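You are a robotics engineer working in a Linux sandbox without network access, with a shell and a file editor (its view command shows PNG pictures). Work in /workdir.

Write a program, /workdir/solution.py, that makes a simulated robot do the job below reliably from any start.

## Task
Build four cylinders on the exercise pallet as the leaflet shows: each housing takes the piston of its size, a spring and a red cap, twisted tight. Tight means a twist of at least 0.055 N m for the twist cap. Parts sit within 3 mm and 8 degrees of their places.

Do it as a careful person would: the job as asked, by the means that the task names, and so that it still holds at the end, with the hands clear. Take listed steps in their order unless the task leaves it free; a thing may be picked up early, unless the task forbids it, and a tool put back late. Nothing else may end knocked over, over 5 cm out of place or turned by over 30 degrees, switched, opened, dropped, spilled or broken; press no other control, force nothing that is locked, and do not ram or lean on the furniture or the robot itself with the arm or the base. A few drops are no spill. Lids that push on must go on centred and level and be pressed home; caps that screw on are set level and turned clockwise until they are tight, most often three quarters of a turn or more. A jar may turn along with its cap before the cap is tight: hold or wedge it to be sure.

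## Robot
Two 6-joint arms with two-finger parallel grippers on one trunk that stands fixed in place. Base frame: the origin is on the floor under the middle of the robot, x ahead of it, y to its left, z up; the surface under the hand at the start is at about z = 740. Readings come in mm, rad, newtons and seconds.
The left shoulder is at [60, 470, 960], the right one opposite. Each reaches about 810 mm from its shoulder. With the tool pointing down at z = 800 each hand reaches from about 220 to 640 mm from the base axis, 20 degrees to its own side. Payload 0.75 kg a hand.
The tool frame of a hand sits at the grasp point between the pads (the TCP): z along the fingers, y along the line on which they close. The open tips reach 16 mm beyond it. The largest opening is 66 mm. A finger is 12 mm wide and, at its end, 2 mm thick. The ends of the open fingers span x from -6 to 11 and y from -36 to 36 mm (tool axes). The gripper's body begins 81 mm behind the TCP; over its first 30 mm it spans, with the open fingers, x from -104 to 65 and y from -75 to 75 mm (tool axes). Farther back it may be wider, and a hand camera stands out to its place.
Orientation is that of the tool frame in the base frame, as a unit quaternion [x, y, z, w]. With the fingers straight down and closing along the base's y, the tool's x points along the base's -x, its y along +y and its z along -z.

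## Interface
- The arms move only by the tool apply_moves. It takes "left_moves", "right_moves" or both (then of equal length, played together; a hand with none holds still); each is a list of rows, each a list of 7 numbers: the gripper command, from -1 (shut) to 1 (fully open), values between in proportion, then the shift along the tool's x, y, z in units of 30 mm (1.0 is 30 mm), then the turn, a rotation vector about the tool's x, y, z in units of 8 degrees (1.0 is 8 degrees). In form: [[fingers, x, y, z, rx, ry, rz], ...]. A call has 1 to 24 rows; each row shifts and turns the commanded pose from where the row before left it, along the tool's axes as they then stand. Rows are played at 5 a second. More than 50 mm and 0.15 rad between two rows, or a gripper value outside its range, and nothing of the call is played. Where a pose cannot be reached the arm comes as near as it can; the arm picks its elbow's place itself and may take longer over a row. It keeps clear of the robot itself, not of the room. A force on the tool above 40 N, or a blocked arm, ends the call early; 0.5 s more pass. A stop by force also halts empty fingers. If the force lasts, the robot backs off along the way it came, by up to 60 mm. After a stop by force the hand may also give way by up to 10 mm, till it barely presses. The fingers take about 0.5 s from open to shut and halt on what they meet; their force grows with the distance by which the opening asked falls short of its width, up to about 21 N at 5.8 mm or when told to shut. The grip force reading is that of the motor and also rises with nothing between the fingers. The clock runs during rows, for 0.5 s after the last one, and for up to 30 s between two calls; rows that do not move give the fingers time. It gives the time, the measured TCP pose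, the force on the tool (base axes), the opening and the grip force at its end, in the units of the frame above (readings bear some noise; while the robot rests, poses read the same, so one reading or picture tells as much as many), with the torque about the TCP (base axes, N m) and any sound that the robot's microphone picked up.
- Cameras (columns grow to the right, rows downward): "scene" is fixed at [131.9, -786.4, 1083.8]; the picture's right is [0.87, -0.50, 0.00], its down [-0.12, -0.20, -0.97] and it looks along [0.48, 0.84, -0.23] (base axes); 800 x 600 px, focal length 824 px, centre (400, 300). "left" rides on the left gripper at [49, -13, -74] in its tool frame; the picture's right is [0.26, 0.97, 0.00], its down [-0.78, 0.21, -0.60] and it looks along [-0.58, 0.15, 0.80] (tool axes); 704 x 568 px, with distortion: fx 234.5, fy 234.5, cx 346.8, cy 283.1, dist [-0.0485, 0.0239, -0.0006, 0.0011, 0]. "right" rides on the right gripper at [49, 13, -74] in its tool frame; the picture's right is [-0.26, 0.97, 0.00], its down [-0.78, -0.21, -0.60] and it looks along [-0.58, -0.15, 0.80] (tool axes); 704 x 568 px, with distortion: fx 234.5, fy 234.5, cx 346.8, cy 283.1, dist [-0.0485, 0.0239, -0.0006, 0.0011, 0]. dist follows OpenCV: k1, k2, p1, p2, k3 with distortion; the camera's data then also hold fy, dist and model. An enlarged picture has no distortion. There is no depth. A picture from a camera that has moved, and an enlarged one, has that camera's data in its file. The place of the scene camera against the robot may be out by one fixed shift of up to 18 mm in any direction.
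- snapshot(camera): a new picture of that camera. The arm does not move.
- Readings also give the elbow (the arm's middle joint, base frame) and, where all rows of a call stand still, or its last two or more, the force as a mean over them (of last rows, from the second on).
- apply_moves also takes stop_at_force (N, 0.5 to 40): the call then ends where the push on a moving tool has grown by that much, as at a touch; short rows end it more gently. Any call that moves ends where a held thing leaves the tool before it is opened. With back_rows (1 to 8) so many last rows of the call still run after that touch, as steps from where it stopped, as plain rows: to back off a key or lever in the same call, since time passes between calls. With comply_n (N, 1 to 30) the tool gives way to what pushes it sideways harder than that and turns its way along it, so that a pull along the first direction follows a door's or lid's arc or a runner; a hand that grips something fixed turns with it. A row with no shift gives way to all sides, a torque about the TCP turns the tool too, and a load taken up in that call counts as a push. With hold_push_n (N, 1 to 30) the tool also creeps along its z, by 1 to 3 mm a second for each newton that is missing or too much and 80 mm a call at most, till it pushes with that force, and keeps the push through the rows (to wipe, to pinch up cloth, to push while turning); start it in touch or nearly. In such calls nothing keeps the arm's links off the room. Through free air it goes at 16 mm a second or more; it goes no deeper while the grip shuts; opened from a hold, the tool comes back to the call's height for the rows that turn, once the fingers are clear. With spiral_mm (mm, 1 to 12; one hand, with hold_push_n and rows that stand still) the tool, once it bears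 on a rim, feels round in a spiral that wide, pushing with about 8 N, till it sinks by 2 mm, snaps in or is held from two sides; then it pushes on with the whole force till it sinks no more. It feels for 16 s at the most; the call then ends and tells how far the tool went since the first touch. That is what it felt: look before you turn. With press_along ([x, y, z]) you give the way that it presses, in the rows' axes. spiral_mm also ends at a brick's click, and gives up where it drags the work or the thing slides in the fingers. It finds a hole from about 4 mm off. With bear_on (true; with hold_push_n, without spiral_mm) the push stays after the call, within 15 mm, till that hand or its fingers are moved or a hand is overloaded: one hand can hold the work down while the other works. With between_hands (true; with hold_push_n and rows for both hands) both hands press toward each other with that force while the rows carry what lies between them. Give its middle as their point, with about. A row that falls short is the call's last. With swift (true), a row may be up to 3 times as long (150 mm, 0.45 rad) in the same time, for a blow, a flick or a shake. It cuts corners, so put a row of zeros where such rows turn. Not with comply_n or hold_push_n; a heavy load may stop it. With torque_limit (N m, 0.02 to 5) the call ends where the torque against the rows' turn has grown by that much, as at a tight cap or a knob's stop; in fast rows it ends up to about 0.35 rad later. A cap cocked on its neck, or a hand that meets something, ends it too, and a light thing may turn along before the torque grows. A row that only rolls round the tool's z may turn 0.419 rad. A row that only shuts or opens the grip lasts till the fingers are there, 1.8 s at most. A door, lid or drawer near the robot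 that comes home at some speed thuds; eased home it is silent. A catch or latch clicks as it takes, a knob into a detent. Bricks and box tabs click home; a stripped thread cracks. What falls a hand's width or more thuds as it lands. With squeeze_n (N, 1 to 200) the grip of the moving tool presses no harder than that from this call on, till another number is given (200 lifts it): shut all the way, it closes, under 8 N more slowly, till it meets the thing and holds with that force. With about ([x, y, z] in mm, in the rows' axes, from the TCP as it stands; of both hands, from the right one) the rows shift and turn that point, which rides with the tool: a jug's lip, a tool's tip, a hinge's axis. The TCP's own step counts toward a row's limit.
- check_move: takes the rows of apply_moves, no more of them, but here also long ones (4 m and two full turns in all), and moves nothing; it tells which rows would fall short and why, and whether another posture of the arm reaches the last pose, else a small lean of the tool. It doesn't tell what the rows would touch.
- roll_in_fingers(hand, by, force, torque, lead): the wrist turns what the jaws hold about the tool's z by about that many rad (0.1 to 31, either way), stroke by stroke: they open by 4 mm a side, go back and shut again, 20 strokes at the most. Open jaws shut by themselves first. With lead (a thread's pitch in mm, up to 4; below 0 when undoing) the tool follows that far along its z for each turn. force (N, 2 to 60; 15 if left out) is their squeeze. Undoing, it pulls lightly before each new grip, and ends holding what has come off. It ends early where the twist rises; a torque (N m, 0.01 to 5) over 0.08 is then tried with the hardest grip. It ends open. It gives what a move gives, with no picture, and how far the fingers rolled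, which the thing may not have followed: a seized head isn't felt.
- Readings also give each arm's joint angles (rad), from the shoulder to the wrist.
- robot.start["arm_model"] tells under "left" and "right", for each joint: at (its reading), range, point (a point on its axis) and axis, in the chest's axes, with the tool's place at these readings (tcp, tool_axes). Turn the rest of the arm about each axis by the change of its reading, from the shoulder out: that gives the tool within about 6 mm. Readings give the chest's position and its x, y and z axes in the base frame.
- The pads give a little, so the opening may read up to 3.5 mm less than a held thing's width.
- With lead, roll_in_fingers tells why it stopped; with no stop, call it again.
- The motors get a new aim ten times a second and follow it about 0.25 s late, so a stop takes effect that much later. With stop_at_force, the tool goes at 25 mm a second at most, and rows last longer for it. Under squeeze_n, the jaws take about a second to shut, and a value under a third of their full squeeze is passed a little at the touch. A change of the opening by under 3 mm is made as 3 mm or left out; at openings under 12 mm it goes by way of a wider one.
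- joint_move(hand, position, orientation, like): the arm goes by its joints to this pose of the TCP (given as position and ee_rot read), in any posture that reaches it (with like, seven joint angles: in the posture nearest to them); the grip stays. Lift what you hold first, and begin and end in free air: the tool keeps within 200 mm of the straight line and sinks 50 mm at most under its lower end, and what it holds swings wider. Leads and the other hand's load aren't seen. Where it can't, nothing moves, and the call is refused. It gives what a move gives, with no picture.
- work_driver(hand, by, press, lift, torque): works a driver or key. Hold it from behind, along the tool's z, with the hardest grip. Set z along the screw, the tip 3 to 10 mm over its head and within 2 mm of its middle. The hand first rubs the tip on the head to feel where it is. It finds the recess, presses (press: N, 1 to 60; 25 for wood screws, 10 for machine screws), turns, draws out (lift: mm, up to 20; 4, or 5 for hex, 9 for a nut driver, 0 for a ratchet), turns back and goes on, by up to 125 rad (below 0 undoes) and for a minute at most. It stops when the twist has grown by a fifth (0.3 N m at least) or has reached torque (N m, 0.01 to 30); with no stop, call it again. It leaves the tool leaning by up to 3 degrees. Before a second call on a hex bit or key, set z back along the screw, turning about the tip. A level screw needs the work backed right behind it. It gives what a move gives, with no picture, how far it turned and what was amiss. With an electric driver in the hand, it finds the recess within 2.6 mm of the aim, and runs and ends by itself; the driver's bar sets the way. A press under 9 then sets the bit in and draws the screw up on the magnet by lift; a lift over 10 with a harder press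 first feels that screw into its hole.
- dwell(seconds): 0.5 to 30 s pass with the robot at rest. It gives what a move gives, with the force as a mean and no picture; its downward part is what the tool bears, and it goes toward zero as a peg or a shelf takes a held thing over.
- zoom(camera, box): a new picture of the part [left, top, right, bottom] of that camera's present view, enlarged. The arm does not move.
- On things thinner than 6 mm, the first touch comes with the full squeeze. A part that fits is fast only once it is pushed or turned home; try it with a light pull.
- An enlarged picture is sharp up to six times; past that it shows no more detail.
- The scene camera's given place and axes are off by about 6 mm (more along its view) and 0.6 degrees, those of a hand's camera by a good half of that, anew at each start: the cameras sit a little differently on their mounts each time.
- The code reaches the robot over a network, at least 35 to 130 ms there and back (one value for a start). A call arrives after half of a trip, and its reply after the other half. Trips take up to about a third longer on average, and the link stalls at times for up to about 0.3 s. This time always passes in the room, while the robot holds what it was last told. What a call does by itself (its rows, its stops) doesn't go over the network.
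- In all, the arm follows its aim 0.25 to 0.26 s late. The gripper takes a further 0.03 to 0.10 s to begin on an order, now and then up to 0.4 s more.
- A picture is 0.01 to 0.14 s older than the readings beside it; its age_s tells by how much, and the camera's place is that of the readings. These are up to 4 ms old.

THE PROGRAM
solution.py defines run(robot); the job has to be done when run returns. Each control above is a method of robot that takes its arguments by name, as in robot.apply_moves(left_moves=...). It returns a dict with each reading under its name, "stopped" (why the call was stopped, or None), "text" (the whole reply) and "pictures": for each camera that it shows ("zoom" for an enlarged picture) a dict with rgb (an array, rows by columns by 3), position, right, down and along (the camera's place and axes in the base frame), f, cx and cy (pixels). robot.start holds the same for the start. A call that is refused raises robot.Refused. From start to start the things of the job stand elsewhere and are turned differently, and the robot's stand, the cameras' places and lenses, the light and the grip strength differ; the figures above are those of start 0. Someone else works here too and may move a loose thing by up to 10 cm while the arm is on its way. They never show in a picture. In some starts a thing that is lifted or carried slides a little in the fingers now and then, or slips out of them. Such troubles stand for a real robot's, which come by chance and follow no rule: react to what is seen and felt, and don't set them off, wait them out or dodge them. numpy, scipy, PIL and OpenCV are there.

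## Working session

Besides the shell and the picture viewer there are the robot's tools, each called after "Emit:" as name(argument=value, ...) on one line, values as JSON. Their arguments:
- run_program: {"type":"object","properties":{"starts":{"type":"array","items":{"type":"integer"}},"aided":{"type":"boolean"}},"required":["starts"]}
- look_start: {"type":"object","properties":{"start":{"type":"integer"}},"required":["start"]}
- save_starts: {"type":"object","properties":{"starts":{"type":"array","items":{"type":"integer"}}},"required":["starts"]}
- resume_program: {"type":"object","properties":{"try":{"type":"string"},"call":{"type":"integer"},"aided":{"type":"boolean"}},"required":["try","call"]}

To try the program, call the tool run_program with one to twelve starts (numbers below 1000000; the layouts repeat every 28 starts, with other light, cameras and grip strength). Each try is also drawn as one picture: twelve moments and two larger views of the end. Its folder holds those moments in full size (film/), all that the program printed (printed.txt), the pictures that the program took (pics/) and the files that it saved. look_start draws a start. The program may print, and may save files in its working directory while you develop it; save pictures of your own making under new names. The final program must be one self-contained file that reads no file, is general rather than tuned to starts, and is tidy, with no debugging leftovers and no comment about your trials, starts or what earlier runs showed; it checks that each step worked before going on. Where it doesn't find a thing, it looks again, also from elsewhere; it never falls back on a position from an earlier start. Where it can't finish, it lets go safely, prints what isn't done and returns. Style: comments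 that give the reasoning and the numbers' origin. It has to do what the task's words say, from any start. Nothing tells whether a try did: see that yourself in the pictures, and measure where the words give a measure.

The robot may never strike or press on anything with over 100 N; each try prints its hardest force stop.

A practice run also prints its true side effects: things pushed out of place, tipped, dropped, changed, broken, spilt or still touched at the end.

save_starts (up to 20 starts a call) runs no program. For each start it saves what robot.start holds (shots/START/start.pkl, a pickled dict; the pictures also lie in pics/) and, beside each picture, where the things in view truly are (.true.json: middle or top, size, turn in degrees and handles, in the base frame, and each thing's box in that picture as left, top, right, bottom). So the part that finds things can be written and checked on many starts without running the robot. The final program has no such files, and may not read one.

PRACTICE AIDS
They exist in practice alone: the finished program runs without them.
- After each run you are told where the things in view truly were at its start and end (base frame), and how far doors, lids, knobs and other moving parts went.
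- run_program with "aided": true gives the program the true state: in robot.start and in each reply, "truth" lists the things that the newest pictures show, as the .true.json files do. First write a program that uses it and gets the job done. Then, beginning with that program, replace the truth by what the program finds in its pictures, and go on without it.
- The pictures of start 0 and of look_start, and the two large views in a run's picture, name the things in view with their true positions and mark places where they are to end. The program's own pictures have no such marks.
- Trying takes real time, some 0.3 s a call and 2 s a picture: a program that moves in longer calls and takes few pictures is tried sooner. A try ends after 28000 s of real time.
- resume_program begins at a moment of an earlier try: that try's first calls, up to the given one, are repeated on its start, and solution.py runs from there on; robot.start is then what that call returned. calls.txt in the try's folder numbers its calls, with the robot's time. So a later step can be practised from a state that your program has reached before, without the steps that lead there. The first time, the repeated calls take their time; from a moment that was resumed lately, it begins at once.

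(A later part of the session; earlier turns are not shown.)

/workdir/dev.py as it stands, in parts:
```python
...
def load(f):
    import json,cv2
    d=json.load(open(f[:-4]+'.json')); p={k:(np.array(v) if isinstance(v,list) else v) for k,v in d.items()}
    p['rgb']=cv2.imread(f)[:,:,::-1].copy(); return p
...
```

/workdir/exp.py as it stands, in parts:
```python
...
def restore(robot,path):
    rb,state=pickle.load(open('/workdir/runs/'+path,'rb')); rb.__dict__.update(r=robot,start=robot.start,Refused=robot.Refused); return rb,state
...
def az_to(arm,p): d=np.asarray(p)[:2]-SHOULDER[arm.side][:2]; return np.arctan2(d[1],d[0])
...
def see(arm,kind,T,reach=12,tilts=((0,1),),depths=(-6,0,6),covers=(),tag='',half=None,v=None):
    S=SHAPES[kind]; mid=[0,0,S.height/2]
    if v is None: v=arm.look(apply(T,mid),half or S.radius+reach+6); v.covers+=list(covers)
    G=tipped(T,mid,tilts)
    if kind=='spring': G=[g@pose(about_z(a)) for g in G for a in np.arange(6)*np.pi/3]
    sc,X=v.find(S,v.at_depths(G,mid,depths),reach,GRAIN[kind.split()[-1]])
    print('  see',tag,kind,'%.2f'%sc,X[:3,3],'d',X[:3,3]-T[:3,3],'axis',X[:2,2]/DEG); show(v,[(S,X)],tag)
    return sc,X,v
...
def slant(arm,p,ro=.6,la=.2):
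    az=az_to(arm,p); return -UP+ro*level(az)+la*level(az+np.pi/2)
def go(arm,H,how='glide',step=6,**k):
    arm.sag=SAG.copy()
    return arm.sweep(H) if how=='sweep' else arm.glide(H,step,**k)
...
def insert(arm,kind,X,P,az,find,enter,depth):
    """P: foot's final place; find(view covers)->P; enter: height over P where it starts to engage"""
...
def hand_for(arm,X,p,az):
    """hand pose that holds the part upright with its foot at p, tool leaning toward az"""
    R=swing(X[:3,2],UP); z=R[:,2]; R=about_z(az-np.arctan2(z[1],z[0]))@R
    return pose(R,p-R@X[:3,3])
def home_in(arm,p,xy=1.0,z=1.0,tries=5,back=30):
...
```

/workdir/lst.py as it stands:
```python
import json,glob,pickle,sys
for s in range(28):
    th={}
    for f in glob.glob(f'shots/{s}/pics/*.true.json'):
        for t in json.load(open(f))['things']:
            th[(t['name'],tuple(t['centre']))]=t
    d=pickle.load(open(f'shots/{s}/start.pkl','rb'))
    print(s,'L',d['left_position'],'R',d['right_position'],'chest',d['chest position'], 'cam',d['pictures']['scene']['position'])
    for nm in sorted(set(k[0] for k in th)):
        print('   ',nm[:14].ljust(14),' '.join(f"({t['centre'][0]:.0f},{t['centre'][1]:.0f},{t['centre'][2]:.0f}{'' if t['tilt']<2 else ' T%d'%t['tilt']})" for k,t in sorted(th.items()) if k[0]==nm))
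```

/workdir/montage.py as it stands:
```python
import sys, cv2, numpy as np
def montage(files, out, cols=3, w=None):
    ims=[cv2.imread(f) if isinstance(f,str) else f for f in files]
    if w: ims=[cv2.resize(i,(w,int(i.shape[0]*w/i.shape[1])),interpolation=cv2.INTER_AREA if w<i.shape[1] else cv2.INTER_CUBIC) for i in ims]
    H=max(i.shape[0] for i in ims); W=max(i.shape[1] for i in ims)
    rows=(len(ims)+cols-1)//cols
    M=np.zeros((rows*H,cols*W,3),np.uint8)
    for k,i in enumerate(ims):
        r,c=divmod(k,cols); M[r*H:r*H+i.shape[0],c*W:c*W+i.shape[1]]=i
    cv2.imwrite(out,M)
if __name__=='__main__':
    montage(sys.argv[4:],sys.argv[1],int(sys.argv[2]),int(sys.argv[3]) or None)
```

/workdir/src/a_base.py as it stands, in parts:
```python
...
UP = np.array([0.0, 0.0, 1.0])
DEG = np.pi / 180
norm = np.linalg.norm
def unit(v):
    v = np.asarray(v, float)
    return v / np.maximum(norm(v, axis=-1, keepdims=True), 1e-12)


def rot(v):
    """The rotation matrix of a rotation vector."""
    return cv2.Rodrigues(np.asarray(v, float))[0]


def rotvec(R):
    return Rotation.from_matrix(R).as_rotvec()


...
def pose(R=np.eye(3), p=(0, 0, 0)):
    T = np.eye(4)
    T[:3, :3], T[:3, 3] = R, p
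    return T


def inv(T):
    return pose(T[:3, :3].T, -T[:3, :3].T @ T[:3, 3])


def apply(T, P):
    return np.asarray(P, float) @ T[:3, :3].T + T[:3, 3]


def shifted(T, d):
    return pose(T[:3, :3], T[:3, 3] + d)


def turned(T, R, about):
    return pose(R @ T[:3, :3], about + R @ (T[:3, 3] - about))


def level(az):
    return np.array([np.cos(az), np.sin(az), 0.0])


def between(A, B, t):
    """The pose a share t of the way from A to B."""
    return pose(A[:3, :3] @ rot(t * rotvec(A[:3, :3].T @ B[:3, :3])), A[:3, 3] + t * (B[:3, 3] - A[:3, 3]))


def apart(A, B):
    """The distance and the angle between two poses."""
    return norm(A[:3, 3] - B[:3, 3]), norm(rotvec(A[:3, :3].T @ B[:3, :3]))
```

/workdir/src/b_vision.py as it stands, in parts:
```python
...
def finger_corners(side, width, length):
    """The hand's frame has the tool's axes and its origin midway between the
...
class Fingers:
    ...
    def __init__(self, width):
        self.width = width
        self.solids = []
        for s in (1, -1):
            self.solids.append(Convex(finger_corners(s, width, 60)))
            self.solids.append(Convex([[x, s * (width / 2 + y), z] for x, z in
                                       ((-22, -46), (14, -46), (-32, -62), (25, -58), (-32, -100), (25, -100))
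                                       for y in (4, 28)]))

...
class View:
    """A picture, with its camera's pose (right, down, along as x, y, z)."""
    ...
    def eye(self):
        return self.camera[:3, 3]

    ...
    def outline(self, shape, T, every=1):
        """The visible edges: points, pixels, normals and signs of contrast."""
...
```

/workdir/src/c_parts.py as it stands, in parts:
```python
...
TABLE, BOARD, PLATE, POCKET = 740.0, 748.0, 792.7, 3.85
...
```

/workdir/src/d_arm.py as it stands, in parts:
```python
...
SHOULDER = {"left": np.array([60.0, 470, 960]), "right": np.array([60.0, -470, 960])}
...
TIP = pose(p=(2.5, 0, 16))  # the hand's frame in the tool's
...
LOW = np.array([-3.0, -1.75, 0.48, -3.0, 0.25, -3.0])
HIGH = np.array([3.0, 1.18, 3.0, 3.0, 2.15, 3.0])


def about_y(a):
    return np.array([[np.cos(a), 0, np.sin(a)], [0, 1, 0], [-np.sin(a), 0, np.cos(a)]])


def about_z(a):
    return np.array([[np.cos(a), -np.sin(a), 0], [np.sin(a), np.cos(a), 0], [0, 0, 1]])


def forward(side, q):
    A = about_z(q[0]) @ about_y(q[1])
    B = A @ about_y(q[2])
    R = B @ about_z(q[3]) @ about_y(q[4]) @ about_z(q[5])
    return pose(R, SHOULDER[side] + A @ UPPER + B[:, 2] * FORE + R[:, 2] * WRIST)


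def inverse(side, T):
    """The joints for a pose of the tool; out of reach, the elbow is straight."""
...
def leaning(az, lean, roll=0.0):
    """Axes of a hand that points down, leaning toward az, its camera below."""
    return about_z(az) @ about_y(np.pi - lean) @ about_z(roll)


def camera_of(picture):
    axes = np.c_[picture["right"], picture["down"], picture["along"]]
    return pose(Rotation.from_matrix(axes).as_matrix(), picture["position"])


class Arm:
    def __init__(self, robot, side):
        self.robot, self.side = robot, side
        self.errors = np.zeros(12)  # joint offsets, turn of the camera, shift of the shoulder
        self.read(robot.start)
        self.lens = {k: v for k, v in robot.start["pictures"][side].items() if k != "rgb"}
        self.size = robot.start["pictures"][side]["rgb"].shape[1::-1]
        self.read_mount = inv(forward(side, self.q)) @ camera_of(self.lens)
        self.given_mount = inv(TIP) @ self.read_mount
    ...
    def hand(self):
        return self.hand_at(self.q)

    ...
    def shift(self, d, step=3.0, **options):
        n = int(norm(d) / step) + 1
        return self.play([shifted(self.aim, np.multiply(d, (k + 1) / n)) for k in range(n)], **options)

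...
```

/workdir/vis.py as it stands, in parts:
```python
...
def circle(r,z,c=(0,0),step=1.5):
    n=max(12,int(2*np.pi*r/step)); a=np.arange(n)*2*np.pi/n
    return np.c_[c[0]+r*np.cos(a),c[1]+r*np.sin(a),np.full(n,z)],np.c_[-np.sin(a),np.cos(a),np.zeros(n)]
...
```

```bash
cd /workdir; cat >> exp.py <<'EOF'
def trs(arm,near,*names):
    r=arm.robot.snapshot(camera='scene'); T=r.get('truth'); things=T['things'] if isinstance(T,dict) else T
    D={t['name'].split()[-1]:t for t in things if norm(np.array(t['centre'][:2])-near[:2])<25}
    return ' '.join(f"{k}{np.array(t['centre'][:2],int)} t{t['tilt']} z{np.array(t['foot_top_z'],int)}" for k,t in D.items() if k in names)+(' REL %d'%((D['cap']['yaw']-D['housing']['yaw'])%360) if 'cap' in D and 'housing' in D else '')
EOF
cat > solution.py <<'EOF'
import sys; sys.path.insert(0,'/workdir')
from exp import *
def run(robot):
    rb,(arms,pal,obs,Th,X)=restore(robot,'022_start26/ck_cap.pkl'); A=arms['right']; L=arms['left']
    P=Th[:3,3]+UP*25; az=az_to(A,P); r,l=level(az),level(az+np.pi/2); d=slant(A,P,.6,.1); S=SHAPES['cap']
    go(A,shifted(A.hand,UP*60),step=8)
    for tilt in (0,6):
      for daz,el in ((0,0),(-15,0),(15,1),(0,-1),(-15,2),(0,-2)):
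        p=P-r*2.5+l*el
        H=turned(hand_for(A,X,p,az+daz*DEG),rot(l*tilt*DEG),p)
        go(A,shifted(H,-d*35+UP*5),'sweep'); go(A,shifted(H,-d*15))
        sc,T,v=see(A,'cap',A.hand@X,5,tag='held'); X=inv(v.hand)@T
        foot=lambda: about_z(-az)@((A.hand@X)[:3,3]-P)
        home_in(A,p-d*5+A.hand[:3,3]-(A.hand@X)[:3,3],1.2,1.5,4)
        out=[foot()]
        for k in range(5):
            A.shift(d*2.5,.9); out.append(foot())
        print('TRIAL tilt',tilt,'daz',daz,'el',el,' '.join(str(o.round(1)) for o in out),A.reply['right_force'],trs(A,P,'cap','housing'))
        A.shift(-d*12); go(A,shifted(A.hand,UP*15)); print('TRIAL   after',trs(A,P,'cap','housing'))
EOF
```

```text
(no output)
```

Emit:
resume_program(try="022_start26", call=127, aided=true)

```text
start 26: the program ran to its end; ended at 417 s after 179 calls; force stops 1, the hardest at 40 N; side effects: cy cap is still touched; cy housing is still touched; picture: runs/033_start26/film.png
truly, at the start (base frame, mm): narrow housing middle [600.0, 300.0, 760.0], turned -179.0 degrees; narrow piston middle [486.0, 313.0, 760.0], turned 21.0 degrees; piston spring middle [540.0, -155.0, 756.0], turned 30.0 degrees; wide housing middle [600.0, 168.0, 760.0], turned 167.0 degrees; wide piston middle [478.0, 186.0, 760.0], turned -10.0 degrees; piston spring middle [560.0, -365.0, 756.0], turned 165.0 degrees; wide housing middle [631.0, 399.0, 760.0], turned 124.0 degrees; wide piston middle [472.0, 395.0, 760.0], turned -10.0 degrees; piston spring middle [489.0, -248.0, 756.0], turned -163.0 degrees; wide housing middle [459.0, 251.0, 759.0], turned 5.0 degrees; wide piston middle [551.0, 247.0, 760.0], turned 45.0 degrees; piston spring middle [420.0, -209.0, 748.0], turned 55.0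 degrees; twist cap middle [610.0, -126.0, 762.0], turned -90.0 degrees; twist cap middle [610.0, -195.0, 762.0], turned -65.0 degrees; twist cap middle [610.0, -265.0, 762.0], turned -40.0 degrees; twist cap middle [610.0, -334.0, 762.0], turned -15.0 degrees
truly, at the end (base frame, mm): narrow housing middle [600.0, 300.0, 760.0], turned -179.0 degrees; narrow piston middle [486.0, 313.0, 760.0], turned 21.0 degrees; wide housing middle [463.0, -4.0, 837.0], turned 148.0 degrees; wide piston middle [478.0, 186.0, 760.0], turned -10.0 degrees; piston spring middle [560.0, -365.0, 756.0], turned 164.0 degrees; wide housing middle [631.0, 399.0, 760.0], turned 124.0 degrees; wide piston middle [472.0, 395.0, 760.0], turned -10.0 degrees; wide housing middle [459.0, 251.0, 759.0], turned 5.0 degrees; wide piston middle [463.0, -3.0, 840.0], turned 26.0 degrees; piston spring middle [420.0, -209.0, 748.0], turned 55.0 degrees; twist cap middle [463.0, -3.0, 850.0], turned -76.0 degrees; twist cap middle [610.0, -195.0, 762.0], turned -65.0 degrees; twist cap middle [610.0, -334.0, 762.0], turned -15.0 degrees; exercise pallet middle [519.0, 35.0, 772.0], turned -90.0 degrees; pallet fixture middle [520.0, 35.0, 755.0], turned -90.0 degrees; cap board middle [565.0, -230.0, 753.0], turned -90.0 degrees
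housing[463  -1] t3 z[811 838] cap[463  -1] t3 z[832 843] REL 132
  see held cap 0.82 [457.47 -14.17 836.91] d [-0.44  1.    0.93] axis [0.23 1.74]
   home 0 [-0.91 -1.09 -0.82]
   home 1 [0.52 2.02 0.51]
   home 2 [ 0.06 -0.07  1.9 ]
   home 3 [ 0.66  0.91 -0.78]
TRIAL tilt 6 daz -15 el 0 [-4.4 -0.4  4.2] [-4.2 -0.   0.8] [-0.8  0.  -0. ] [ 0.   1.  -1.6] [ 0.5  1.  -3.8] [ 3.   1.1 -2.6] [-9.8, -11.5, 5.6] housing[465   2] t1 z[789 815] cap[465   3] t1 z[810 819] REL 133
TRIAL   after housing[464   2] t4 z[811 839] cap[464   2] t4 z[832 844] REL 133
  see held cap 0.82 [453.12 -13.27 836.84] d [-0.45 -0.16  0.36] axis [ 2.13 -0.31]
   home 0 [ 1.73  0.66 -0.63]
   home 1 [-0.55  0.75 -0.31]
TRIAL tilt 6 daz 15 el 1 [-5.3  1.4  4.7] [-3.1  1.4  3.6] [-2.   1.4  0.7] [-1.4  1.4  0.8] [ 0.1  2.2 -3. ] [ 1.1  1.7 -3.4] [-8.5, -11.3, 2.6] housing[464   2] t1 z[789 815] cap[464   2] t1 z[810 820] REL 132
TRIAL   after housing[463   0] t8 z[809 839] cap[463  -1] t8 z[829 845] REL 132
  see held cap 0.80 [453.94 -14.73 837.07] d [-0.43  0.22  0.64] axis [-1.85 -1.09]
   home 0 [-0.18  0.23 -0.12]
TRIAL tilt 6 daz 0 el -1 [-5.4 -1.2  4.9] [-2.9 -1.2  2.5] [-0.4 -1.2  1.9] [ 0.9 -0.3  0.2] [ 2.  -0.3 -0.7] [ 3.5 -0.9 -0.1] [-11.2, -12.0, 8.3] housing[466   1] t1 z[792 818] cap[466   1] t1 z[814 823] REL 132
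TRIAL   after housing[466   2] t1 z[814 840] cap[466   2] t1 z[835 844] REL 132
  see held cap 0.83 [454.6  -11.63 856.54] d [-0.48  0.76  1.68] axis [3.44 3.11]
   home 0 [ 4.41  4.41 26.37]
STOP stopped in row 2 (right hand): the force on the tool passed its limit at 40 N (the readings are from after the stop); the commanded pose is now the measured one
   home 1 [ -0.84  -2.34 -11.17]
   home 2 [ 0.74 -2.63 -8.4 ]
   home 3 [-2.25 -1.98 -8.05]
TRIAL tilt 6 daz -15 el 2 [-8.4  1.9 -3.1] [-6.8  2.  -3.9] [-3.3  1.7 -3.7] [-1.3  1.7 -4.5] [ 6.8  5.5 26. ] [10.9  5.6 40.2] [-20.6, -25.5, 12.3] housing[461   6] t5 z[834 863] cap[462   7] t5 z[855 868] REL 135
TRIAL   after housing[457   0] t4 z[828 857] cap[458   1] t4 z[850 862] REL 135
  see held cap 0.81 [457.78 -14.69 857.01] d [-0.91 -0.29  5.54] axis [4.66 3.76]
   home 0 [0.08 0.68 1.73]
   home 1 [-0.16 -1.   -0.59]
TRIAL tilt 6 daz 0 el -2 [-6.4 -3.   4.4] [-4.8 -2.4  1.4] [-2.3 -2.4  1.5] [ 0.6 -2.4  1.2] [ 5.7 -1.5 17. ] [14.3 -1.5 50.4] [-16.3, -19.3, 12.2] housing[470   5] t1 z[842 868] cap[470   5] t1 z[864 873] REL 135
TRIAL   after housing[463  -4] t0 z[824 850] cap[463  -3] t0 z[846 854] REL 136
```

```bash
cd /workdir; grep "TRIAL\|STOP" runs/033_start26/printed.txt | sed 's/  */ /g'
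```

```text
TRIAL tilt 0 daz 0 el 0 [-5.3 -1.2 3.6] [-2.8 -0. 4. ] [-1.9 -0. 0.4] [ 0.3 -0. 0. ] [ 1.6 -0. -0.5] [ 5.3 -0. -0.4] [-5.1, -5.8, 5.6] housing[465 1] t0 z[789 814] cap[468 5] t1 z[813 822] REL 138
TRIAL after housing[466 1] t4 z[807 834] cap[466 0] t4 z[828 839] REL 139
TRIAL tilt 0 daz -15 el 0 [-5.4 0.7 5.5] [-4.4 0.9 2.4] [-1.9 1.1 2. ] [-0.5 0.2 1.2] [2.5 0.1 0.4] [ 3.9 0.2 -1.5] [-7.1, -9.4, 5.8] housing[466 2] t3 z[789 816] cap[466 2] t3 z[810 821] REL 138
TRIAL after housing[464 2] t2 z[809 836] cap[464 1] t2 z[831 841] REL 137
TRIAL tilt 0 daz 15 el 1 [-5.8 0.9 5.7] [-3.7 1.6 3.4] [-0.6 1.9 1.4] [-0.3 1.9 -0.2] [2. 1.8 0.8] [ 3.6 1.6 -2.2] [-8.7, -9.9, 6.2] housing[465 3] t2 z[789 816] cap[465 3] t2 z[810 820] REL 136
TRIAL after housing[465 2] t1 z[808 833] cap[465 2] t1 z[829 838] REL 135
TRIAL tilt 0 daz 0 el -1 [-7.6 -0. 3.2] [-4.1 0. 3.4] [-1.4 0. 2.3] [0.3 0. 0.2] [3.7 0. 0.6] [ 4.8 -0.1 0.7] [-5.8, -5.6, 5.8] housing[468 4] t3 z[792 819] cap[467 4] t3 z[813 824] REL 139
TRIAL after housing[467 2] t8 z[810 842] cap[466 1] t8 z[831 847] REL 135
TRIAL tilt 0 daz -15 el 2 [-5.2 1.6 4.3] [-3.4 1.7 3. ] [-1.7 1.8 1.3] [1.6 2. 0.3] [ 3.2 1.2 -0.1] [ 4.1 0.9 -2.4] [-8.7, -11.8, 6.9] housing[465 3] t4 z[788 817] cap[466 3] t4 z[810 821] REL 133
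TRIAL after housing[466 0] t3 z[809 836] cap[465 -1] t3 z[830 841] REL 133
TRIAL tilt 0 daz 0 el -2 [-5.8 -3.3 6.2] [-4.1 -2.3 2.7] [-1.3 -0.3 1.2] [ 1.2 -0.3 1.8] [ 2.3 -0.2 -2.4] [ 3.8 -0.2 -2.1] [-7.0, -7.6, 6.6] housing[465 3] t3 z[789 817] cap[466 3] t3 z[810 821] REL 133
TRIAL after housing[466 1] t2 z[812 838] cap[466 1] t2 z[833 843] REL 132
TRIAL tilt 6 daz 0 el 0 [-4.9 -1.2 4.6] [-3.4 -0.3 3.6] [-2.4 -0.3 2. ] [-0.2 -0.3 1.7] [ 0.9 1.1 -2.5] [ 3. 1.1 -2.7] [-9.0, -11.0, 3.8] housing[465 2] t1 z[789 815] cap[465 3] t1 z[810 820] REL 132
TRIAL after housing[463 -1] t3 z[811 838] cap[463 -1] t3 z[832 843] REL 132
TRIAL tilt 6 daz -15 el 0 [-4.4 -0.4 4.2] [-4.2 -0. 0.8] [-0.8 0. -0. ] [ 0. 1. -1.6] [ 0.5 1. -3.8] [ 3. 1.1 -2.6] [-9.8, -11.5, 5.6] housing[465 2] t1 z[789 815] cap[465 3] t1 z[810 819] REL 133
TRIAL after housing[464 2] t4 z[811 839] cap[464 2] t4 z[832 844] REL 133
TRIAL tilt 6 daz 15 el 1 [-5.3 1.4 4.7] [-3.1 1.4 3.6] [-2. 1.4 0.7] [-1.4 1.4 0.8] [ 0.1 2.2 -3. ] [ 1.1 1.7 -3.4] [-8.5, -11.3, 2.6] housing[464 2] t1 z[789 815] cap[464 2] t1 z[810 820] REL 132
TRIAL after housing[463 0] t8 z[809 839] cap[463 -1] t8 z[829 845] REL 132
TRIAL tilt 6 daz 0 el -1 [-5.4 -1.2 4.9] [-2.9 -1.2 2.5] [-0.4 -1.2 1.9] [ 0.9 -0.3 0.2] [ 2. -0.3 -0.7] [ 3.5 -0.9 -0.1] [-11.2, -12.0, 8.3] housing[466 1] t1 z[792 818] cap[466 1] t1 z[814 823] REL 132
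TRIAL after housing[466 2] t1 z[814 840] cap[466 2] t1 z[835 844] REL 132
STOP stopped in row 2 (right hand): the force on the tool passed its limit at 40 N (the readings are from after the stop); the commanded pose is now the measured one
TRIAL tilt 6 daz -15 el 2 [-8.4 1.9 -3.1] [-6.8 2. -3.9] [-3.3 1.7 -3.7] [-1.3 1.7 -4.5] [ 6.8 5.5 26. ] [10.9 5.6 40.2] [-20.6, -25.5, 12.3] housing[461 6] t5 z[834 863] cap[462 7] t5 z[855 868] REL 135
TRIAL after housing[457 0] t4 z[828 857] cap[458 1] t4 z[850 862] REL 135
TRIAL tilt 6 daz 0 el -2 [-6.4 -3. 4.4] [-4.8 -2.4 1.4] [-2.3 -2.4 1.5] [ 0.6 -2.4 1.2] [ 5.7 -1.5 17. ] [14.3 -1.5 50.4] [-16.3, -19.3, 12.2] housing[470 5] t1 z[842 868] cap[470 5] t1 z[864 873] REL 135
TRIAL after housing[463 -4] t0 z[824 850] cap[463 -3] t0 z[846 854] REL 136
```

```bash
cd /workdir
ls runs/011_start7/pics runs/010_start6/pics | head -70; python3 lst.py | cut -c1-250 | head -40
```

```text
runs/010_start6/pics:
000_left.json
000_left.png
000_right.json
000_right.png
000_scene.json
000_scene.png
006_zoom.json
006_zoom.png
008_zoom.json
008_zoom.png
011_zoom.json
011_zoom.png
013_zoom.json
013_zoom.png
017_left.json
017_left.png
019_left.json
019_left.png
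022_zoom.json
022_zoom.png
024_zoom.json
024_zoom.png
026_zoom.json
026_zoom.png
029_zoom.json
029_zoom.png
031_zoom.json
031_zoom.png
036_zoom.json
036_zoom.png
041_zoom.json
041_zoom.png
046_zoom.json
046_zoom.png
050_zoom.json
050_zoom.png
055_zoom.json
055_zoom.png
060_zoom.json
060_zoom.png
065_zoom.json
065_zoom.png
070_zoom.json
070_zoom.png
076_zoom.json
076_zoom.png
078_zoom.json
078_zoom.png
081_zoom.json
081_zoom.png
083_zoom.json
083_zoom.png
087_right.json
087_right.png
089_right.json
089_right.png
092_zoom.json
092_zoom.png
094_zoom.json
094_zoom.png
096_zoom.json
096_zoom.png
099_zoom.json
099_zoom.png
101_zoom.json
101_zoom.png
106_zoom.json
106_zoom.png
110_zoom.json
0 L [352.3, 224.6, 1066.9] R [349.7, -43.5, 977.0] chest [0.1, 0.0, 959.8] cam [ 131.9 -786.4 1083.8]
    narrow housing (678,380,757 T16)
    narrow piston  (486,362,760)
    piston spring  (407,-256,748) (513,-225,756) (562,-361,756) (691,-351,747 T90)
    twist cap      (611,-210,762) (611,-140,762) (612,-279,762) (613,-349,762)
    wide housing   (525,189,760) (556,338,760) (634,450,758 T18)
    wide piston    (469,323,760) (480,419,760) (656,317,760)
1 L [363.1, 206.0, 1003.5] R [349.6, -48.5, 1013.5] chest [0.0, -0.0, 959.9] cam [ 239.3  236.6 1783.7]
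    narrow housing (635,418,760)
    narrow piston  (485,358,760)
    piston spring  (483,-233,756) (498,-277,756) (504,-177,756) (553,-330,756)
    twist cap      (602,-132,762) (604,-201,762) (606,-271,762) (608,-341,762)
    wide housing   (483,230,760) (542,342,760) (629,190,760)
    wide piston    (454,440,755 T31) (612,284,760) (677,251,755 T28)
2 L [396.8, 238.5, 999.1] R [347.0, -61.6, 1035.8] chest [0.1, -0.0, 960.0] cam [ 176.6 -700.2 1378.5]
    narrow housing (467,232,760)
    narrow piston  (621,329,760)
    piston spring  (457,-351,756) (476,-187,756) (495,-289,756) (646,-358,756)
    twist cap      (595,-343,762) (597,-273,762) (598,-204,762) (599,-134,762)
    wide housing   (452,307,757 T16) (645,200,760) (671,272,759 T22)
    wide piston    (453,423,755 T27) (589,133,747 T104) (621,276,760)
3 L [395.5, 247.8, 1038.8] R [337.1, -101.0, 978.6] chest [0.2, -0.0, 960.0] cam [  88.7 -744.2 1143. ]
    narrow housing (456,254,758 T18)
    narrow piston  (639,257,760)
    piston spring  (427,-280,748) (472,-233,756) (558,-171,756) (673,-90,748)
    twist cap      (610,-335,762) (610,-265,762) (610,-195,762) (610,-126,762)
    wide housing   (483,424,760) (601,170,760) (604,324,760)
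    wide piston    (438,315,747 T105) (566,253,760) (587,469,748 T99)
4 L [360.5, 211.0, 1060.7] R [340.6, -86.4, 977.7] chest [-0.0, -0.0, 960.1] cam [ 263.3 -116.3 1807.9]
    exercise palle (520,35,772)
    narrow housing (455,279,758 T18)
    narrow piston  (508,368,760)
    piston spring  (434,-257,748) (495,-155,756) (498,-116,756) (504,-228,756)
    twist cap      (610,-334,762) (610,-265,762) (610,-195,762) (610,-126,762)
    wide housing   (459,399,758 T18) (609,361,760) (628,250,760)
    wide piston    (530,221,760) (663,329,760)
5 L [415.5, 308.6, 1049.9] R [349.6, -44.7, 998.7] chest [-0.1, -0.0, 959.9] cam [ 102.2 -339.7 1637.8]
    narrow housing (472,412,760)
    narrow piston  (663,258,760)
    piston spring  (479,-279,756) (483,-118,756) (519,-173,756) (559,-175,756)
```

```bash
cd /workdir; python3 montage.py v/m.png 3 600 runs/010_start6/pics/{017,019}_left.png runs/010_start6/pics/087_right.png shots/{3,9,17}/pics/000_left.png; python3 - <<'EOF'
import json,glob,collections
import numpy as np
C=collections.Counter(); P=collections.defaultdict(list); ly=[]
for s in range(28):
    th={}
    for f in glob.glob(f'shots/{s}/pics/*.true.json'):
        for t in json.load(open(f))['things']: th[(t['name'],tuple(t['centre']))]=t
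    n=0
    for t in th.values():
        k=t['name'].split()[-1]; tl=t.get('tilt',0); C[k,'up' if tl<8 else 'tilt' if tl<50 else 'lie']+=1; P[k].append(t['centre'])
        if tl>=50: n+=1; ly.append((s,t['name'],t['centre'],tl,t['yaw']))
print(sorted(C.items()))
for k,v in P.items(): print(k,np.min(v,0),np.max(v,0))
for l in ly: print(l)
EOF
```

```text
[(('cap', 'up'), 112), (('housing', 'tilt'), 31), (('housing', 'up'), 81), (('pallet', 'up'), 1), (('piston', 'lie'), 21), (('piston', 'tilt'), 7), (('piston', 'up'), 83), (('spring', 'lie'), 12), (('spring', 'up'), 100)]
housing [452. 148. 757.] [678. 451. 760.]
piston [432. 131. 746.] [699. 519. 760.]
spring [ 395. -393.  747.] [691. -68. 756.]
cap [ 595. -352.  762.] [628. -76. 762.]
pallet [520.  35. 772.] [520.  35. 772.]
(0, 'piston spring', [691.0, -351.0, 747.0], 90, -92.0)
(2, 'wide piston', [589.0, 133.0, 747.0], 104, 16.0)
(3, 'wide piston', [438.0, 315.0, 747.0], 105, 39.0)
(3, 'wide piston', [587.0, 469.0, 748.0], 99, -35.0)
(5, 'wide piston', [548.0, 519.0, 747.0], 105, 0.0)
(6, 'narrow piston', [458.0, 213.0, 746.0], 100, -53.0)
(6, 'piston spring', [666.0, -68.0, 747.0], 90, -6.0)
(6, 'piston spring', [442.0, -214.0, 747.0], 90, 92.0)
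(6, 'piston spring', [448.0, -287.0, 747.0], 90, 92.0)
(7, 'narrow piston', [691.0, 281.0, 746.0], 100, 90.0)
(7, 'wide piston', [435.0, 383.0, 747.0], 105, -94.0)
(7, 'piston spring', [465.0, -315.0, 747.0], 90, -105.0)
(8, 'narrow piston', [689.0, 360.0, 746.0], 100, -80.0)
(9, 'wide piston', [432.0, 404.0, 747.0], 105, -142.0)
(11, 'narrow piston', [438.0, 276.0, 746.0], 100, 123.0)
(12, 'narrow piston', [677.0, 161.0, 746.0], 100, 117.0)
(12, 'piston spring', [562.0, -393.0, 747.0], 90, 1.0)
(13, 'wide piston', [434.0, 238.0, 747.0], 105, 96.0)
(14, 'wide piston', [699.0, 332.0, 747.0], 104, -109.0)
(15, 'piston spring', [463.0, -393.0, 747.0], 90, 175.0)
(15, 'wide piston', [434.0, 433.0, 747.0], 104, 109.0)
(15, 'wide piston', [551.0, 467.0, 747.0], 105, 7.0)
(16, 'narrow piston', [691.0, 430.0, 746.0], 100, -102.0)
(16, 'piston spring', [670.0, -266.0, 747.0], 90, -90.0)
(17, 'piston spring', [680.0, -275.0, 747.0], 90, -90.0)
(17, 'piston spring', [445.0, -297.0, 747.0], 90, 91.0)
(19, 'wide piston', [646.0, 131.0, 747.0], 104, -164.0)
(20, 'wide piston', [475.0, 473.0, 747.0], 105, 169.0)
(21, 'piston spring', [685.0, -168.0, 747.0], 90, -92.0)
(22, 'wide piston', [696.0, 191.0, 747.0], 104, -104.0)
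(23, 'narrow piston', [649.0, 131.0, 746.0], 100, -35.0)
(25, 'narrow piston', [688.0, 176.0, 746.0], 100, -88.0)
(27, 'piston spring', [464.0, -390.0, 747.0], 90, 167.0)
```

View /workdir/v/m.png

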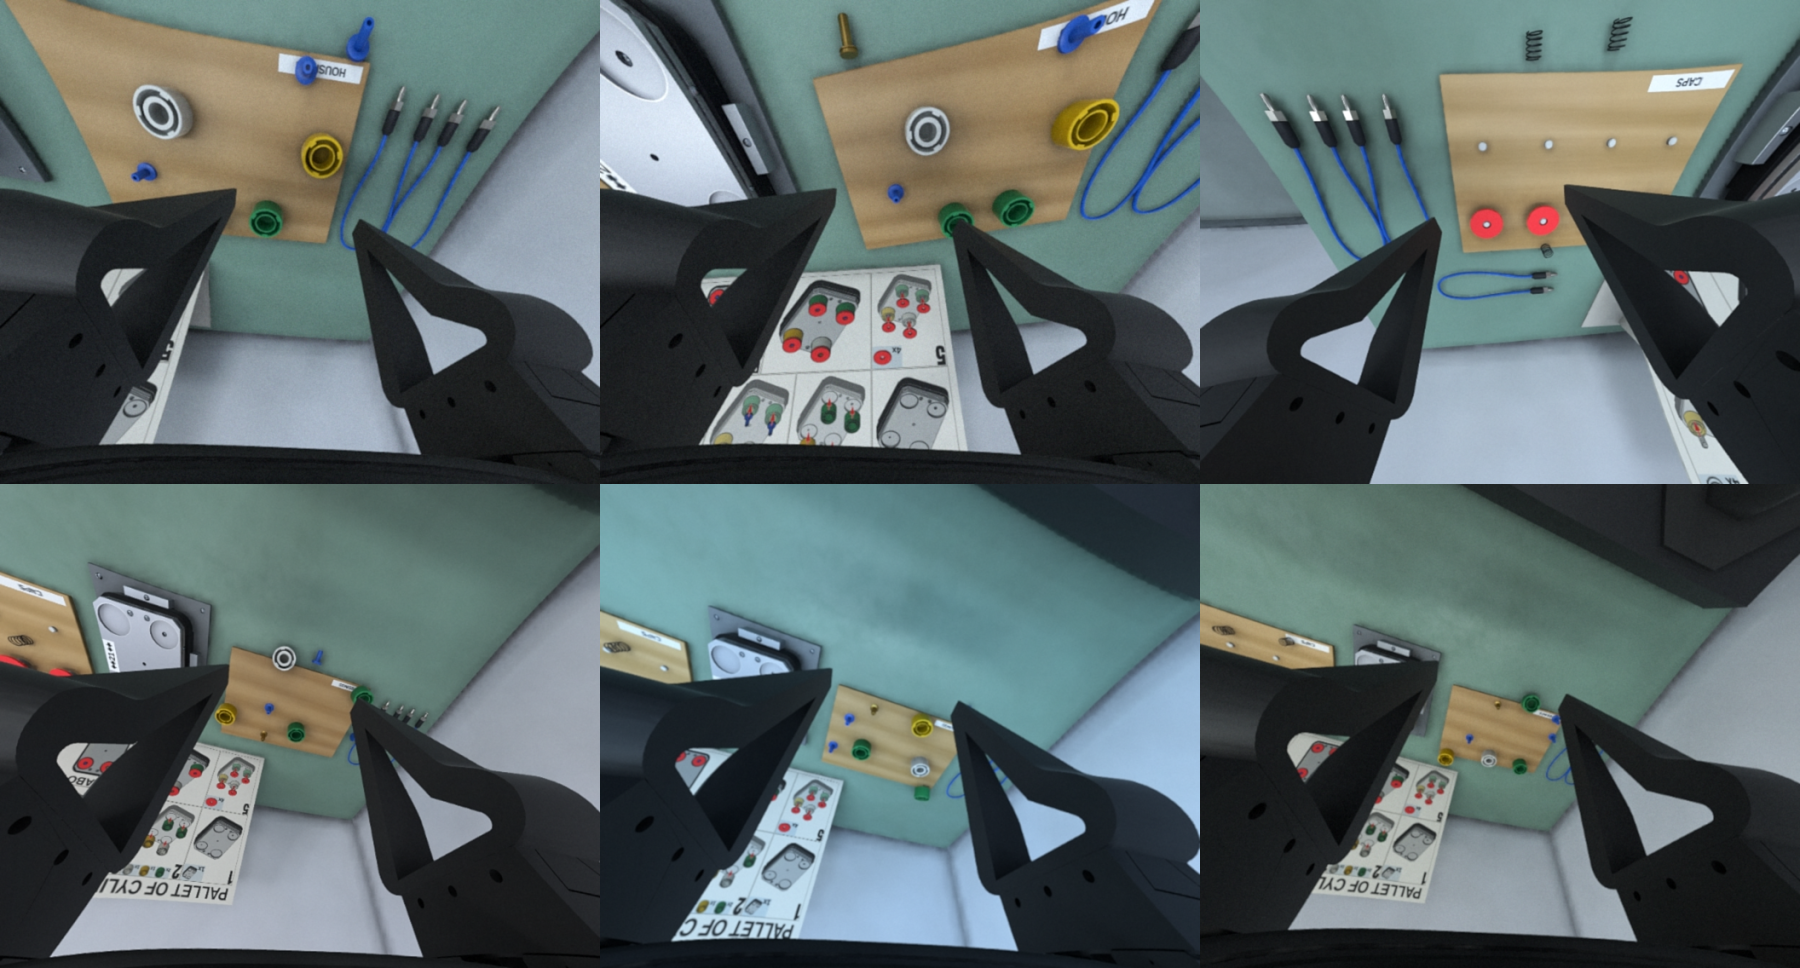

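```bash
cd /workdir; cat > t22.py <<'EOF'
import sys,pickle; sys.path.insert(0,'src')
from d_arm import *
np.set_printoptions(precision=0,suppress=True,linewidth=170)
log=pickle.load(open('runs/028_start26/stiff.pkl','rb'))
q0=log[0][2]
for s,a,q,F,T in log[:14]: print((a-q0)*1e3,(q-q0)*1e3,F,(T*100))
print(q0*1e3)
EOF
python3 t22.py; python3 - <<'EOF'
import sys,pickle; sys.path.insert(0,'src')
from d_arm import *
np.set_printoptions(precision=0,suppress=True)
p=pickle.load(open('shots/0/start.pkl','rb'))['pictures']['scene']; v=View(p,camera_of(p))
def at(uv,z=740): r=v.ray(np.array(uv,float)); return v.eye+r*(z-v.eye[2])/r[2]
print('table edge',at((0,340)),at((95,600)))
a,b=at((398,339)),at((598,422)); print('leaflet foot',a,b)
for uv,foot in (((477,161),a),((702,182),b)):
    r=v.ray(np.array(uv,float)); u=unit(b-a); t=((foot-v.eye)@u)/(r@u); print('top',v.eye+r*t)
EOF
```

```text
[ -7.  36.  34. -30.  19.  28.] [0. 0. 0. 0. 0. 0.] [ 0.  2. 20.] [ 7. -9.  5.]
[ 1. -2.  5. -0.  1. -0.] [-1.  0. -4.  0. 11.  0.] [-2. -2.  2.] [-11.  12.   2.]
[-14.  32.  17.  -4.  24.  -1.] [-1.  2. -4.  5.  6. -6.] [-1.  1. 17.] [-3.  9. -1.]
[-68.  57.  35. -10.  34.  -8.] [ -4.   2.  -4.  18.   9. -22.] [-4.  8. 25.] [26. -2.  1.]
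[ 50.  52.  32.  26.  37. -21.] [ -4.   3. -10.  36.  15. -45.] [ 5. -3. 26.] [ -1. -25.   0.]
[-15.  11.  -1.  33.  20. -45.] [ -7.   2.  -9.  51.  15. -62.] [-5. -3. 11.] [ 3. -6. -2.]
[-21.  21.  12.  46.  30. -62.] [ -9.   2.  -9.  84.  15. -96.] [ 2.  5. 11.] [-10.  13.   5.]
[-10.   7.   0.  83.  19. -96.] [  -9.    2.   -9.   87.   15. -102.] [-1. -0.  6.] [-10.   4.   3.]
[  27.   33.   11.   91.   28. -101.] [  -9.    2.   -7.   89.   11. -110.] [ 5. -2. 17.] [-9.  5.  0.]
[ -14.   54.   23.   84.   30. -110.] [ -13.    2.   -3.  129.    6. -153.] [ 1.  1. 25.] [-16.  14.   4.]
[ -28.   45.   32.  121.   31. -154.] [ -13.    2.   -3.  135.    9. -162.] [ 4.  7. 21.] [ 7. -2.  5.]
[ -27.   44.   29.  128.   31. -163.] [ -16.    2.   -3.  163.   11. -198.] [ 3.  5. 19.] [0. 0. 8.]
[ -17.   23.    9.  161.   15. -198.] [ -16.    2.   -3.  168.   11. -202.] [-2. -2. 12.] [ 6. -8. -5.]
[ -27.   22.   16.  163.   22. -203.] [ -18.    2.   -3.  184.   11. -224.] [ 0.  2. 12.] [ 5. -7.  5.]
[ 840.  694. 1698.   82.  190.    3.]
table edge [201. 532. 740.] [ 202. -228.  740.]
leaflet foot [718. 243. 740.] [ 747. -153.  740.]
top [862. 254. 997.]
top [ 895. -142.  996.]
```

```bash
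cd /workdir; mkdir -p old; cp -r src exp.py old/; python3 - <<'EOF'
s=open('src/d_arm.py').read()
head=s[:s.index('class Arm:')]
head=head.replace('''HIGH = np.array([3.0, 1.18, 3.0, 3.0, 2.15, 3.0])
''','''HIGH = np.array([3.0, 1.18, 3.0, 3.0, 2.15, 3.0])
# A joint moves only once its aim leads it by its band of friction (rad), and
# bears a load by leading further (N m per rad). Both are from the readings.
BAND = np.array([2.0, 17, 10.5, 3.5, 3.5, 3.5]) / 1000
STIFFNESS = np.array([67.0, 235, 270, 15, 122, 10])
''')
body='''class Interrupted(Exception):
    """A move was stopped by force, or the held part left the fingers."""


class Arm:
    def __init__(self, robot, side):
        self.robot, self.side = robot, side
        self.errors = np.zeros(12)  # joint offsets, turn of the camera, shift of the shoulder
        self.read(robot.start)
        self.lens = {k: v for k, v in robot.start["pictures"][side].items() if k != "rgb"}
        self.size = np.array(robot.start["pictures"][side]["rgb"].shape[1::-1], float)
        self.read_mount = inv(forward(side, self.q)) @ camera_of(self.lens)
        self.given_mount = inv(TIP) @ self.read_mount
        self.aim, self.opening = forward(side, self.q), 66.0
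        self.sag = np.array([0, -0.012, 0, 0, -0.002, 0])  # the middle of each band, learnt as it goes
        self.way = np.zeros(6)  # the way each joint last moved
        self.home = pose(leaning(0, 0), [330, 0.7 * SHOULDER[side][1], 900])

    def read(self, reply):
        s = -1 if self.side == "left" else 1
        q = np.array(reply[self.side + "_joint angles"])[[0, 1, 3, 4, 5, 6]] * [s, 1, 1, s, 1, s]
        self.q = np.round(q / 0.0015) * 0.0015  # the encoders' step
        self.width = reply[self.side + "_width"]
        self.reply = reply

    def hand_at(self, q, errors=None):
        e = self.errors if errors is None else errors
        return shifted(forward(self.side, q + e[:6]), e[9:]) @ TIP

    def mount(self, errors=None):
        return pose(rot((self.errors if errors is None else errors)[6:9])) @ self.given_mount

    @property
    def hand(self):
        return self.hand_at(self.q)

    def joints(self, H):
        return inverse(self.side, shifted(H @ inv(TIP), -self.errors[9:])) - self.errors[:6]

    def reaches(self, H):
        q = self.joints(H)
        return (q > LOW).all() and (q < HIGH).all()

    def bearing(self, p):
        """The azimuth of a point, seen from the shoulder."""
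        return np.arctan2(p[1] - SHOULDER[self.side][1], p[0] - SHOULDER[self.side][0])

    def slant(self, p, outward=0.6):
        """A way down to p, per mm of height, on which waist, shoulder and elbow
        all keep moving, so that none rests somewhere within its band."""
        return outward * (level(self.bearing(p)) + level(self.bearing(p) + np.pi / 2) / 3) - UP

    def play(self, aims, **options):
        """Send the tool's commanded pose through these poses, a row to each."""
        rows = []
        for T in aims:
            d, a = apart(self.aim, T)
            n = int(max(d / 48, a / 0.14)) + 1  # a row's limits are 50 mm and 0.15 rad
            for P in [between(self.aim, T, (k + 1) / n) for k in range(n)]:
                step = inv(self.aim) @ P
                row = self.opening / 33 - 1, *step[:3, 3] / 30, *rotvec(step[:3, :3]) / (8 * DEG)
                rows.append([float(x) for x in row])
                self.aim = P
        for k in range(0, len(rows), 24):
            self.read(self.robot.apply_moves(**{self.side + "_moves": rows[k:k + 24]}, **options))
            if self.reply["stopped"]:  # the commanded pose is then the measured one
                self.aim, self.way = forward(self.side, self.q), np.zeros(6)
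                raise Interrupted(self.reply["stopped"])

    def follow(self, path):
        """Lead the joints along a path of readings."""
        aims, last = [], self.q
        for q in path:
            moving = abs(q - last) > 0.0009
            self.way = np.where(moving, np.sign(q - last), self.way)
            last = np.where(moving, q, last)
            aims.append(forward(self.side, q + self.sag + self.way * BAND))
        self.play(aims + aims[-1:])
        if abs(path[-1] - self.q).max() > 0.035: note("LAG", self.side, (path[-1] - self.q) * 1e3, self.q)  # DEV
        self.sag += 0.15 * np.clip(path[-1] - self.q, -0.02, 0.02)

    def arc(self, q0, q1):
        """Joints on the way from q0 to q1, easing in and out at 5 rows a second."""
        d, a = apart(self.hand_at(q0), self.hand_at(q1))
        n = int(max(d / 30, a / 0.09, abs(q1 - q0).max() / 0.12)) + 2
        return [q0 + (q1 - q0) * t for t in (1 - np.cos(np.linspace(0, np.pi, n + 1)[1:])) / 2]

    def line(self, A, B, step):
        """Joints on the straight way from A to B, step mm apart."""
        d, a = apart(A, B)
        n = int(max(d / step, a / 0.06)) + 1
        return [self.joints(between(A, B, (k + 1) / n)) for k in range(n)]

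    def glide(self, H, step=6.0):
        self.follow(self.line(self.hand, H, step))

    def shift(self, d, step=3.0):
        """Shift the command alone: the wrist's aims then pick up no noise."""
        n = int(norm(d) / step) + 1
        self.play([shifted(self.aim, np.multiply(d, (k + 1) / n)) for k in range(n)])

    def home_in(self, p, way, sideways, height, tries=6):
        """Bring the hand, now 10 to 15 mm short of p, down the way to it. A
        small step would leave some joints stuck and jerk others, so after a
        miss the command backs off by 30 mm and comes down again, corrected."""
        ends = [self.aim[:3, 3] + p - self.hand[:3, 3]]
        for k in range(tries):
            end = pose(self.aim[:3, :3], np.mean(ends[-2:] if k > 1 else ends[-1:], 0))
            self.play([shifted(end, -way * h) for h in (30, 30, 22, 15, 9, 4.5, 1.5, 0)[0 if k else 4:]])
            miss = self.hand[:3, 3] - p
            if norm(miss[:2]) < sideways and abs(miss[2]) < height:
                note("    home", k + 1, miss)  # DEV
                return True
            ends.append(end[:3, 3] - miss)
        note("    home FAILED", miss)  # DEV
        return False

    def bearing_down(self, H, force, onward=None):
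        """The aim at which the hand stands at H and presses straight down with
        this force, its joints on the point of moving toward the pose onward."""
        q = self.joints(H)
        lever = np.array([H[2, 3] - self.hand_at(q + 1e-4 * e)[2, 3] for e in np.eye(6)]) * 10  # in m
        way = 0 if onward is None else np.clip((self.joints(onward) - q) / 0.002, -1, 1)
        return forward(self.side, q + self.sag + way * np.minimum(BAND, 0.008) + force * lever / STIFFNESS)

    def fingers(self, opening, squeeze=200):
        self.opening = min(opening, 66.0)
        self.play([self.aim] * 3, squeeze_n=squeeze)

    def look(self, point=None, half=None):
        """A picture; given a point, enlarged to half mm on each side of it."""
        if point is None:
            picture = self.robot.snapshot(camera=self.side)["pictures"][self.side]
        else:
            L = self.lens
            d = apply(inv(self.hand @ self.mount()), point)
            across = unit(np.cross([0, 1, 0], d))
            rim = [d + s * half * v for v in (across, unit(np.cross(d, across))) for s in (1, -1)]
            K = np.array([[L["f"], 0, L["cx"]], [0, L["fy"], L["cy"]], [0, 0, 1]])
            uv = cv2.projectPoints(np.array(rim), np.zeros(3), np.zeros(3), K, np.array(L["dist"]))[0][:, 0]
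            box = self.size * np.clip((np.ptp(uv, axis=0) / self.size).max(), 1 / 6, 0.99)  # sharp up to six times
            corner = np.clip((uv.min(0) + uv.max(0) - box) / 2, 0, self.size - box - 0.01)
            picture = self.robot.zoom(camera=self.side, box=[float(x) for x in (*corner, *corner + box)])["pictures"]["zoom"]
        # The joints creep; the picture tells where they were when it was taken.
        self.q = inverse(self.side, camera_of(picture) @ inv(self.read_mount))
        view = View(picture, self.hand @ self.mount())
        view.covers = [(Fingers(self.width), self.hand)]
        return view
'''
open('src/d_arm.py','w').write(head+body)
s=open('src/a_base.py').read()
s+='''

# DEV-BEGIN
np.set_printoptions(precision=1, suppress=True, linewidth=200)
SHOWN = [0]
QUIET = [False]


def note(*a):
    if not QUIET[0]:
        print(*[("%.2f" % x if isinstance(x, (float, np.floating)) else x) for x in a], flush=True)


def show(v, items, name):
    if QUIET[0]:
        return
    im = v.rgb[:, :, ::-1].copy()
    for S, T in items:
        for u in v.outline(S, T)[1][::2]:
            cv2.circle(im, tuple(np.round(u * 16).astype(int)), 14, (255, 0, 255), -1, cv2.LINE_AA, 4)
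    SHOWN[0] += 1
    cv2.imwrite(f"x{SHOWN[0]:03d}_{name.replace(' ', '_')}.jpg", im, [cv2.IMWRITE_JPEG_QUALITY, 80])
# DEV-END
'''
open('src/a_base.py','w').write(s)
s=open('src/b_vision.py').read()
s=s.replace("for y in (4, 28)]))","for y in (7, 28)]))")
open('src/b_vision.py','w').write(s)
EOF
cat > src/e_room.py <<'EOF'
from d_arm import *  # DEV
# ---------------------------------------------------------------- keeping clear


def hand_points(width):
    """Points on the hand's skin. Past the fingers, the sizes are those given
    for the gripper's body and seen in the scene camera's pictures."""
    P = [c for s in (1, -1) for d in (3, 6, 10, 15, 22, 30, 45, 60) for c in finger_corners(s, width, d)[4:]]
    P += [[x, s * (width / 2 + y), 0] for x in (-5, 0, 5) for y in (0.1, 1.7) for s in (1, -1)]
    for xs, half, zs in (((33, 62.5), 29, (-76, -104)),  # the camera
                         ((-30, 25), 75, (-97, -127)),  # the rails
                         ((-106.5, -70), 25, (-122, -165)),  # the bracket across from the camera
                         ((-35, 35), 35, (-170, -250))):  # the wrist
        P += itertools.product(xs, np.linspace(-half, half, 5), zs)
    return np.array(P, float)


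def outside(flat, height):
    """The distance from a prism, given those from its wall and from its ends."""
    return np.hypot(np.maximum(flat, 0), np.maximum(height, 0)) + np.minimum(np.maximum(flat, height), 0)


def distance_from(part, P):
    Q = apply(inv(part.pose), P)
    r = np.hypot(Q[:, 0], Q[:, 1])
    return np.min([outside(r - R, np.maximum(z0 - Q[:, 2], Q[:, 2] - z1)) for R, z0, z1 in part.hull], 0)


class Room:
    """What the hands must keep clear of."""

    def __init__(self):
        self.pallet = None
        self.parts = []
        self.low = []  # (tree of ground points, height): the board and clutter round the part at hand

    def clearance(self, P, spare=()):
        """The least distance of these points from all but the spared parts."""
        gaps = [P[:, 2] - TABLE]
        Q = apply(inv(self.pallet), P)
        gaps += [outside((abs(Q[:, :2]) - half).max(1), P[:, 2] - top) for half, top in HOLDER]
        # The leaflet's foot is 190 mm or more behind the pallet's middle; it leans back by 30 degrees.
        gaps.append((190 - Q[:, 0]) * np.cos(30 * DEG) + (P[:, 2] - TABLE) * np.sin(30 * DEG))
        near = P[P[:, 2] < PLATE + 70]
        if len(near):
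            gaps += [distance_from(part, near) for part in self.parts if part not in spare
                     and norm(near[:, :2] - part.middle[:2], axis=1).min() < 70]
            gaps += [outside(tree.query(near[:, :2], distance_upper_bound=30)[0].clip(0, 30) - 1, near[:, 2] - top)
                     for tree, top in self.low]
        return min(g.min() for g in gaps)

    def covers(self, spare=()):
        """The things that may hide others in a picture."""
        things = [(part.shape, part.pose) for part in self.parts if part not in spare]
        return things + [(solid, self.pallet) for solid in HOLDER_SOLIDS]
EOF
cat > solution.py <<'EOF'
import sys; sys.path.insert(0,'/workdir/src')
from d_arm import *
import pickle
def viewpoint(arm,p,dist,lean0=10):
    for lean in range(lean0,50,5):
        R=leaning(arm.bearing(p),lean*DEG); cam=arm.mount()[:3,3]
        H=pose(R,p-R@(cam+dist*np.array([-np.sin(7*DEG),0,np.cos(7*DEG)])))
        if arm.reaches(H): return H
def sweep(a,H): a.follow(a.arc(a.q,a.joints(H)))
def run(robot):
    out=[]
    for side in ('right','left'): 
        a=Arm(robot,side); sweep(a,a.home); out.append(a)
    views=[]
    for a in out:
        s=1 if a.side=='left' else -1
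        for p in ([330,300*s],[450,35+150*s],[640,35+150*s],[640,35+290*s],[450,35+290*s],[450,35+430*s],[640,35+430*s]):
            H=viewpoint(a,np.array([*p,750.]),240); sweep(a,H); v=a.look(); 
            views.append((a.side,p,v.rgb,v.camera,v.f,v.centre,a.hand,a.width)); print(p,a.q,H[:3,3])
        sweep(a,a.home)
    pickle.dump(views,open('views.pkl','wb'))
EOF
```

```text
(no output)
```

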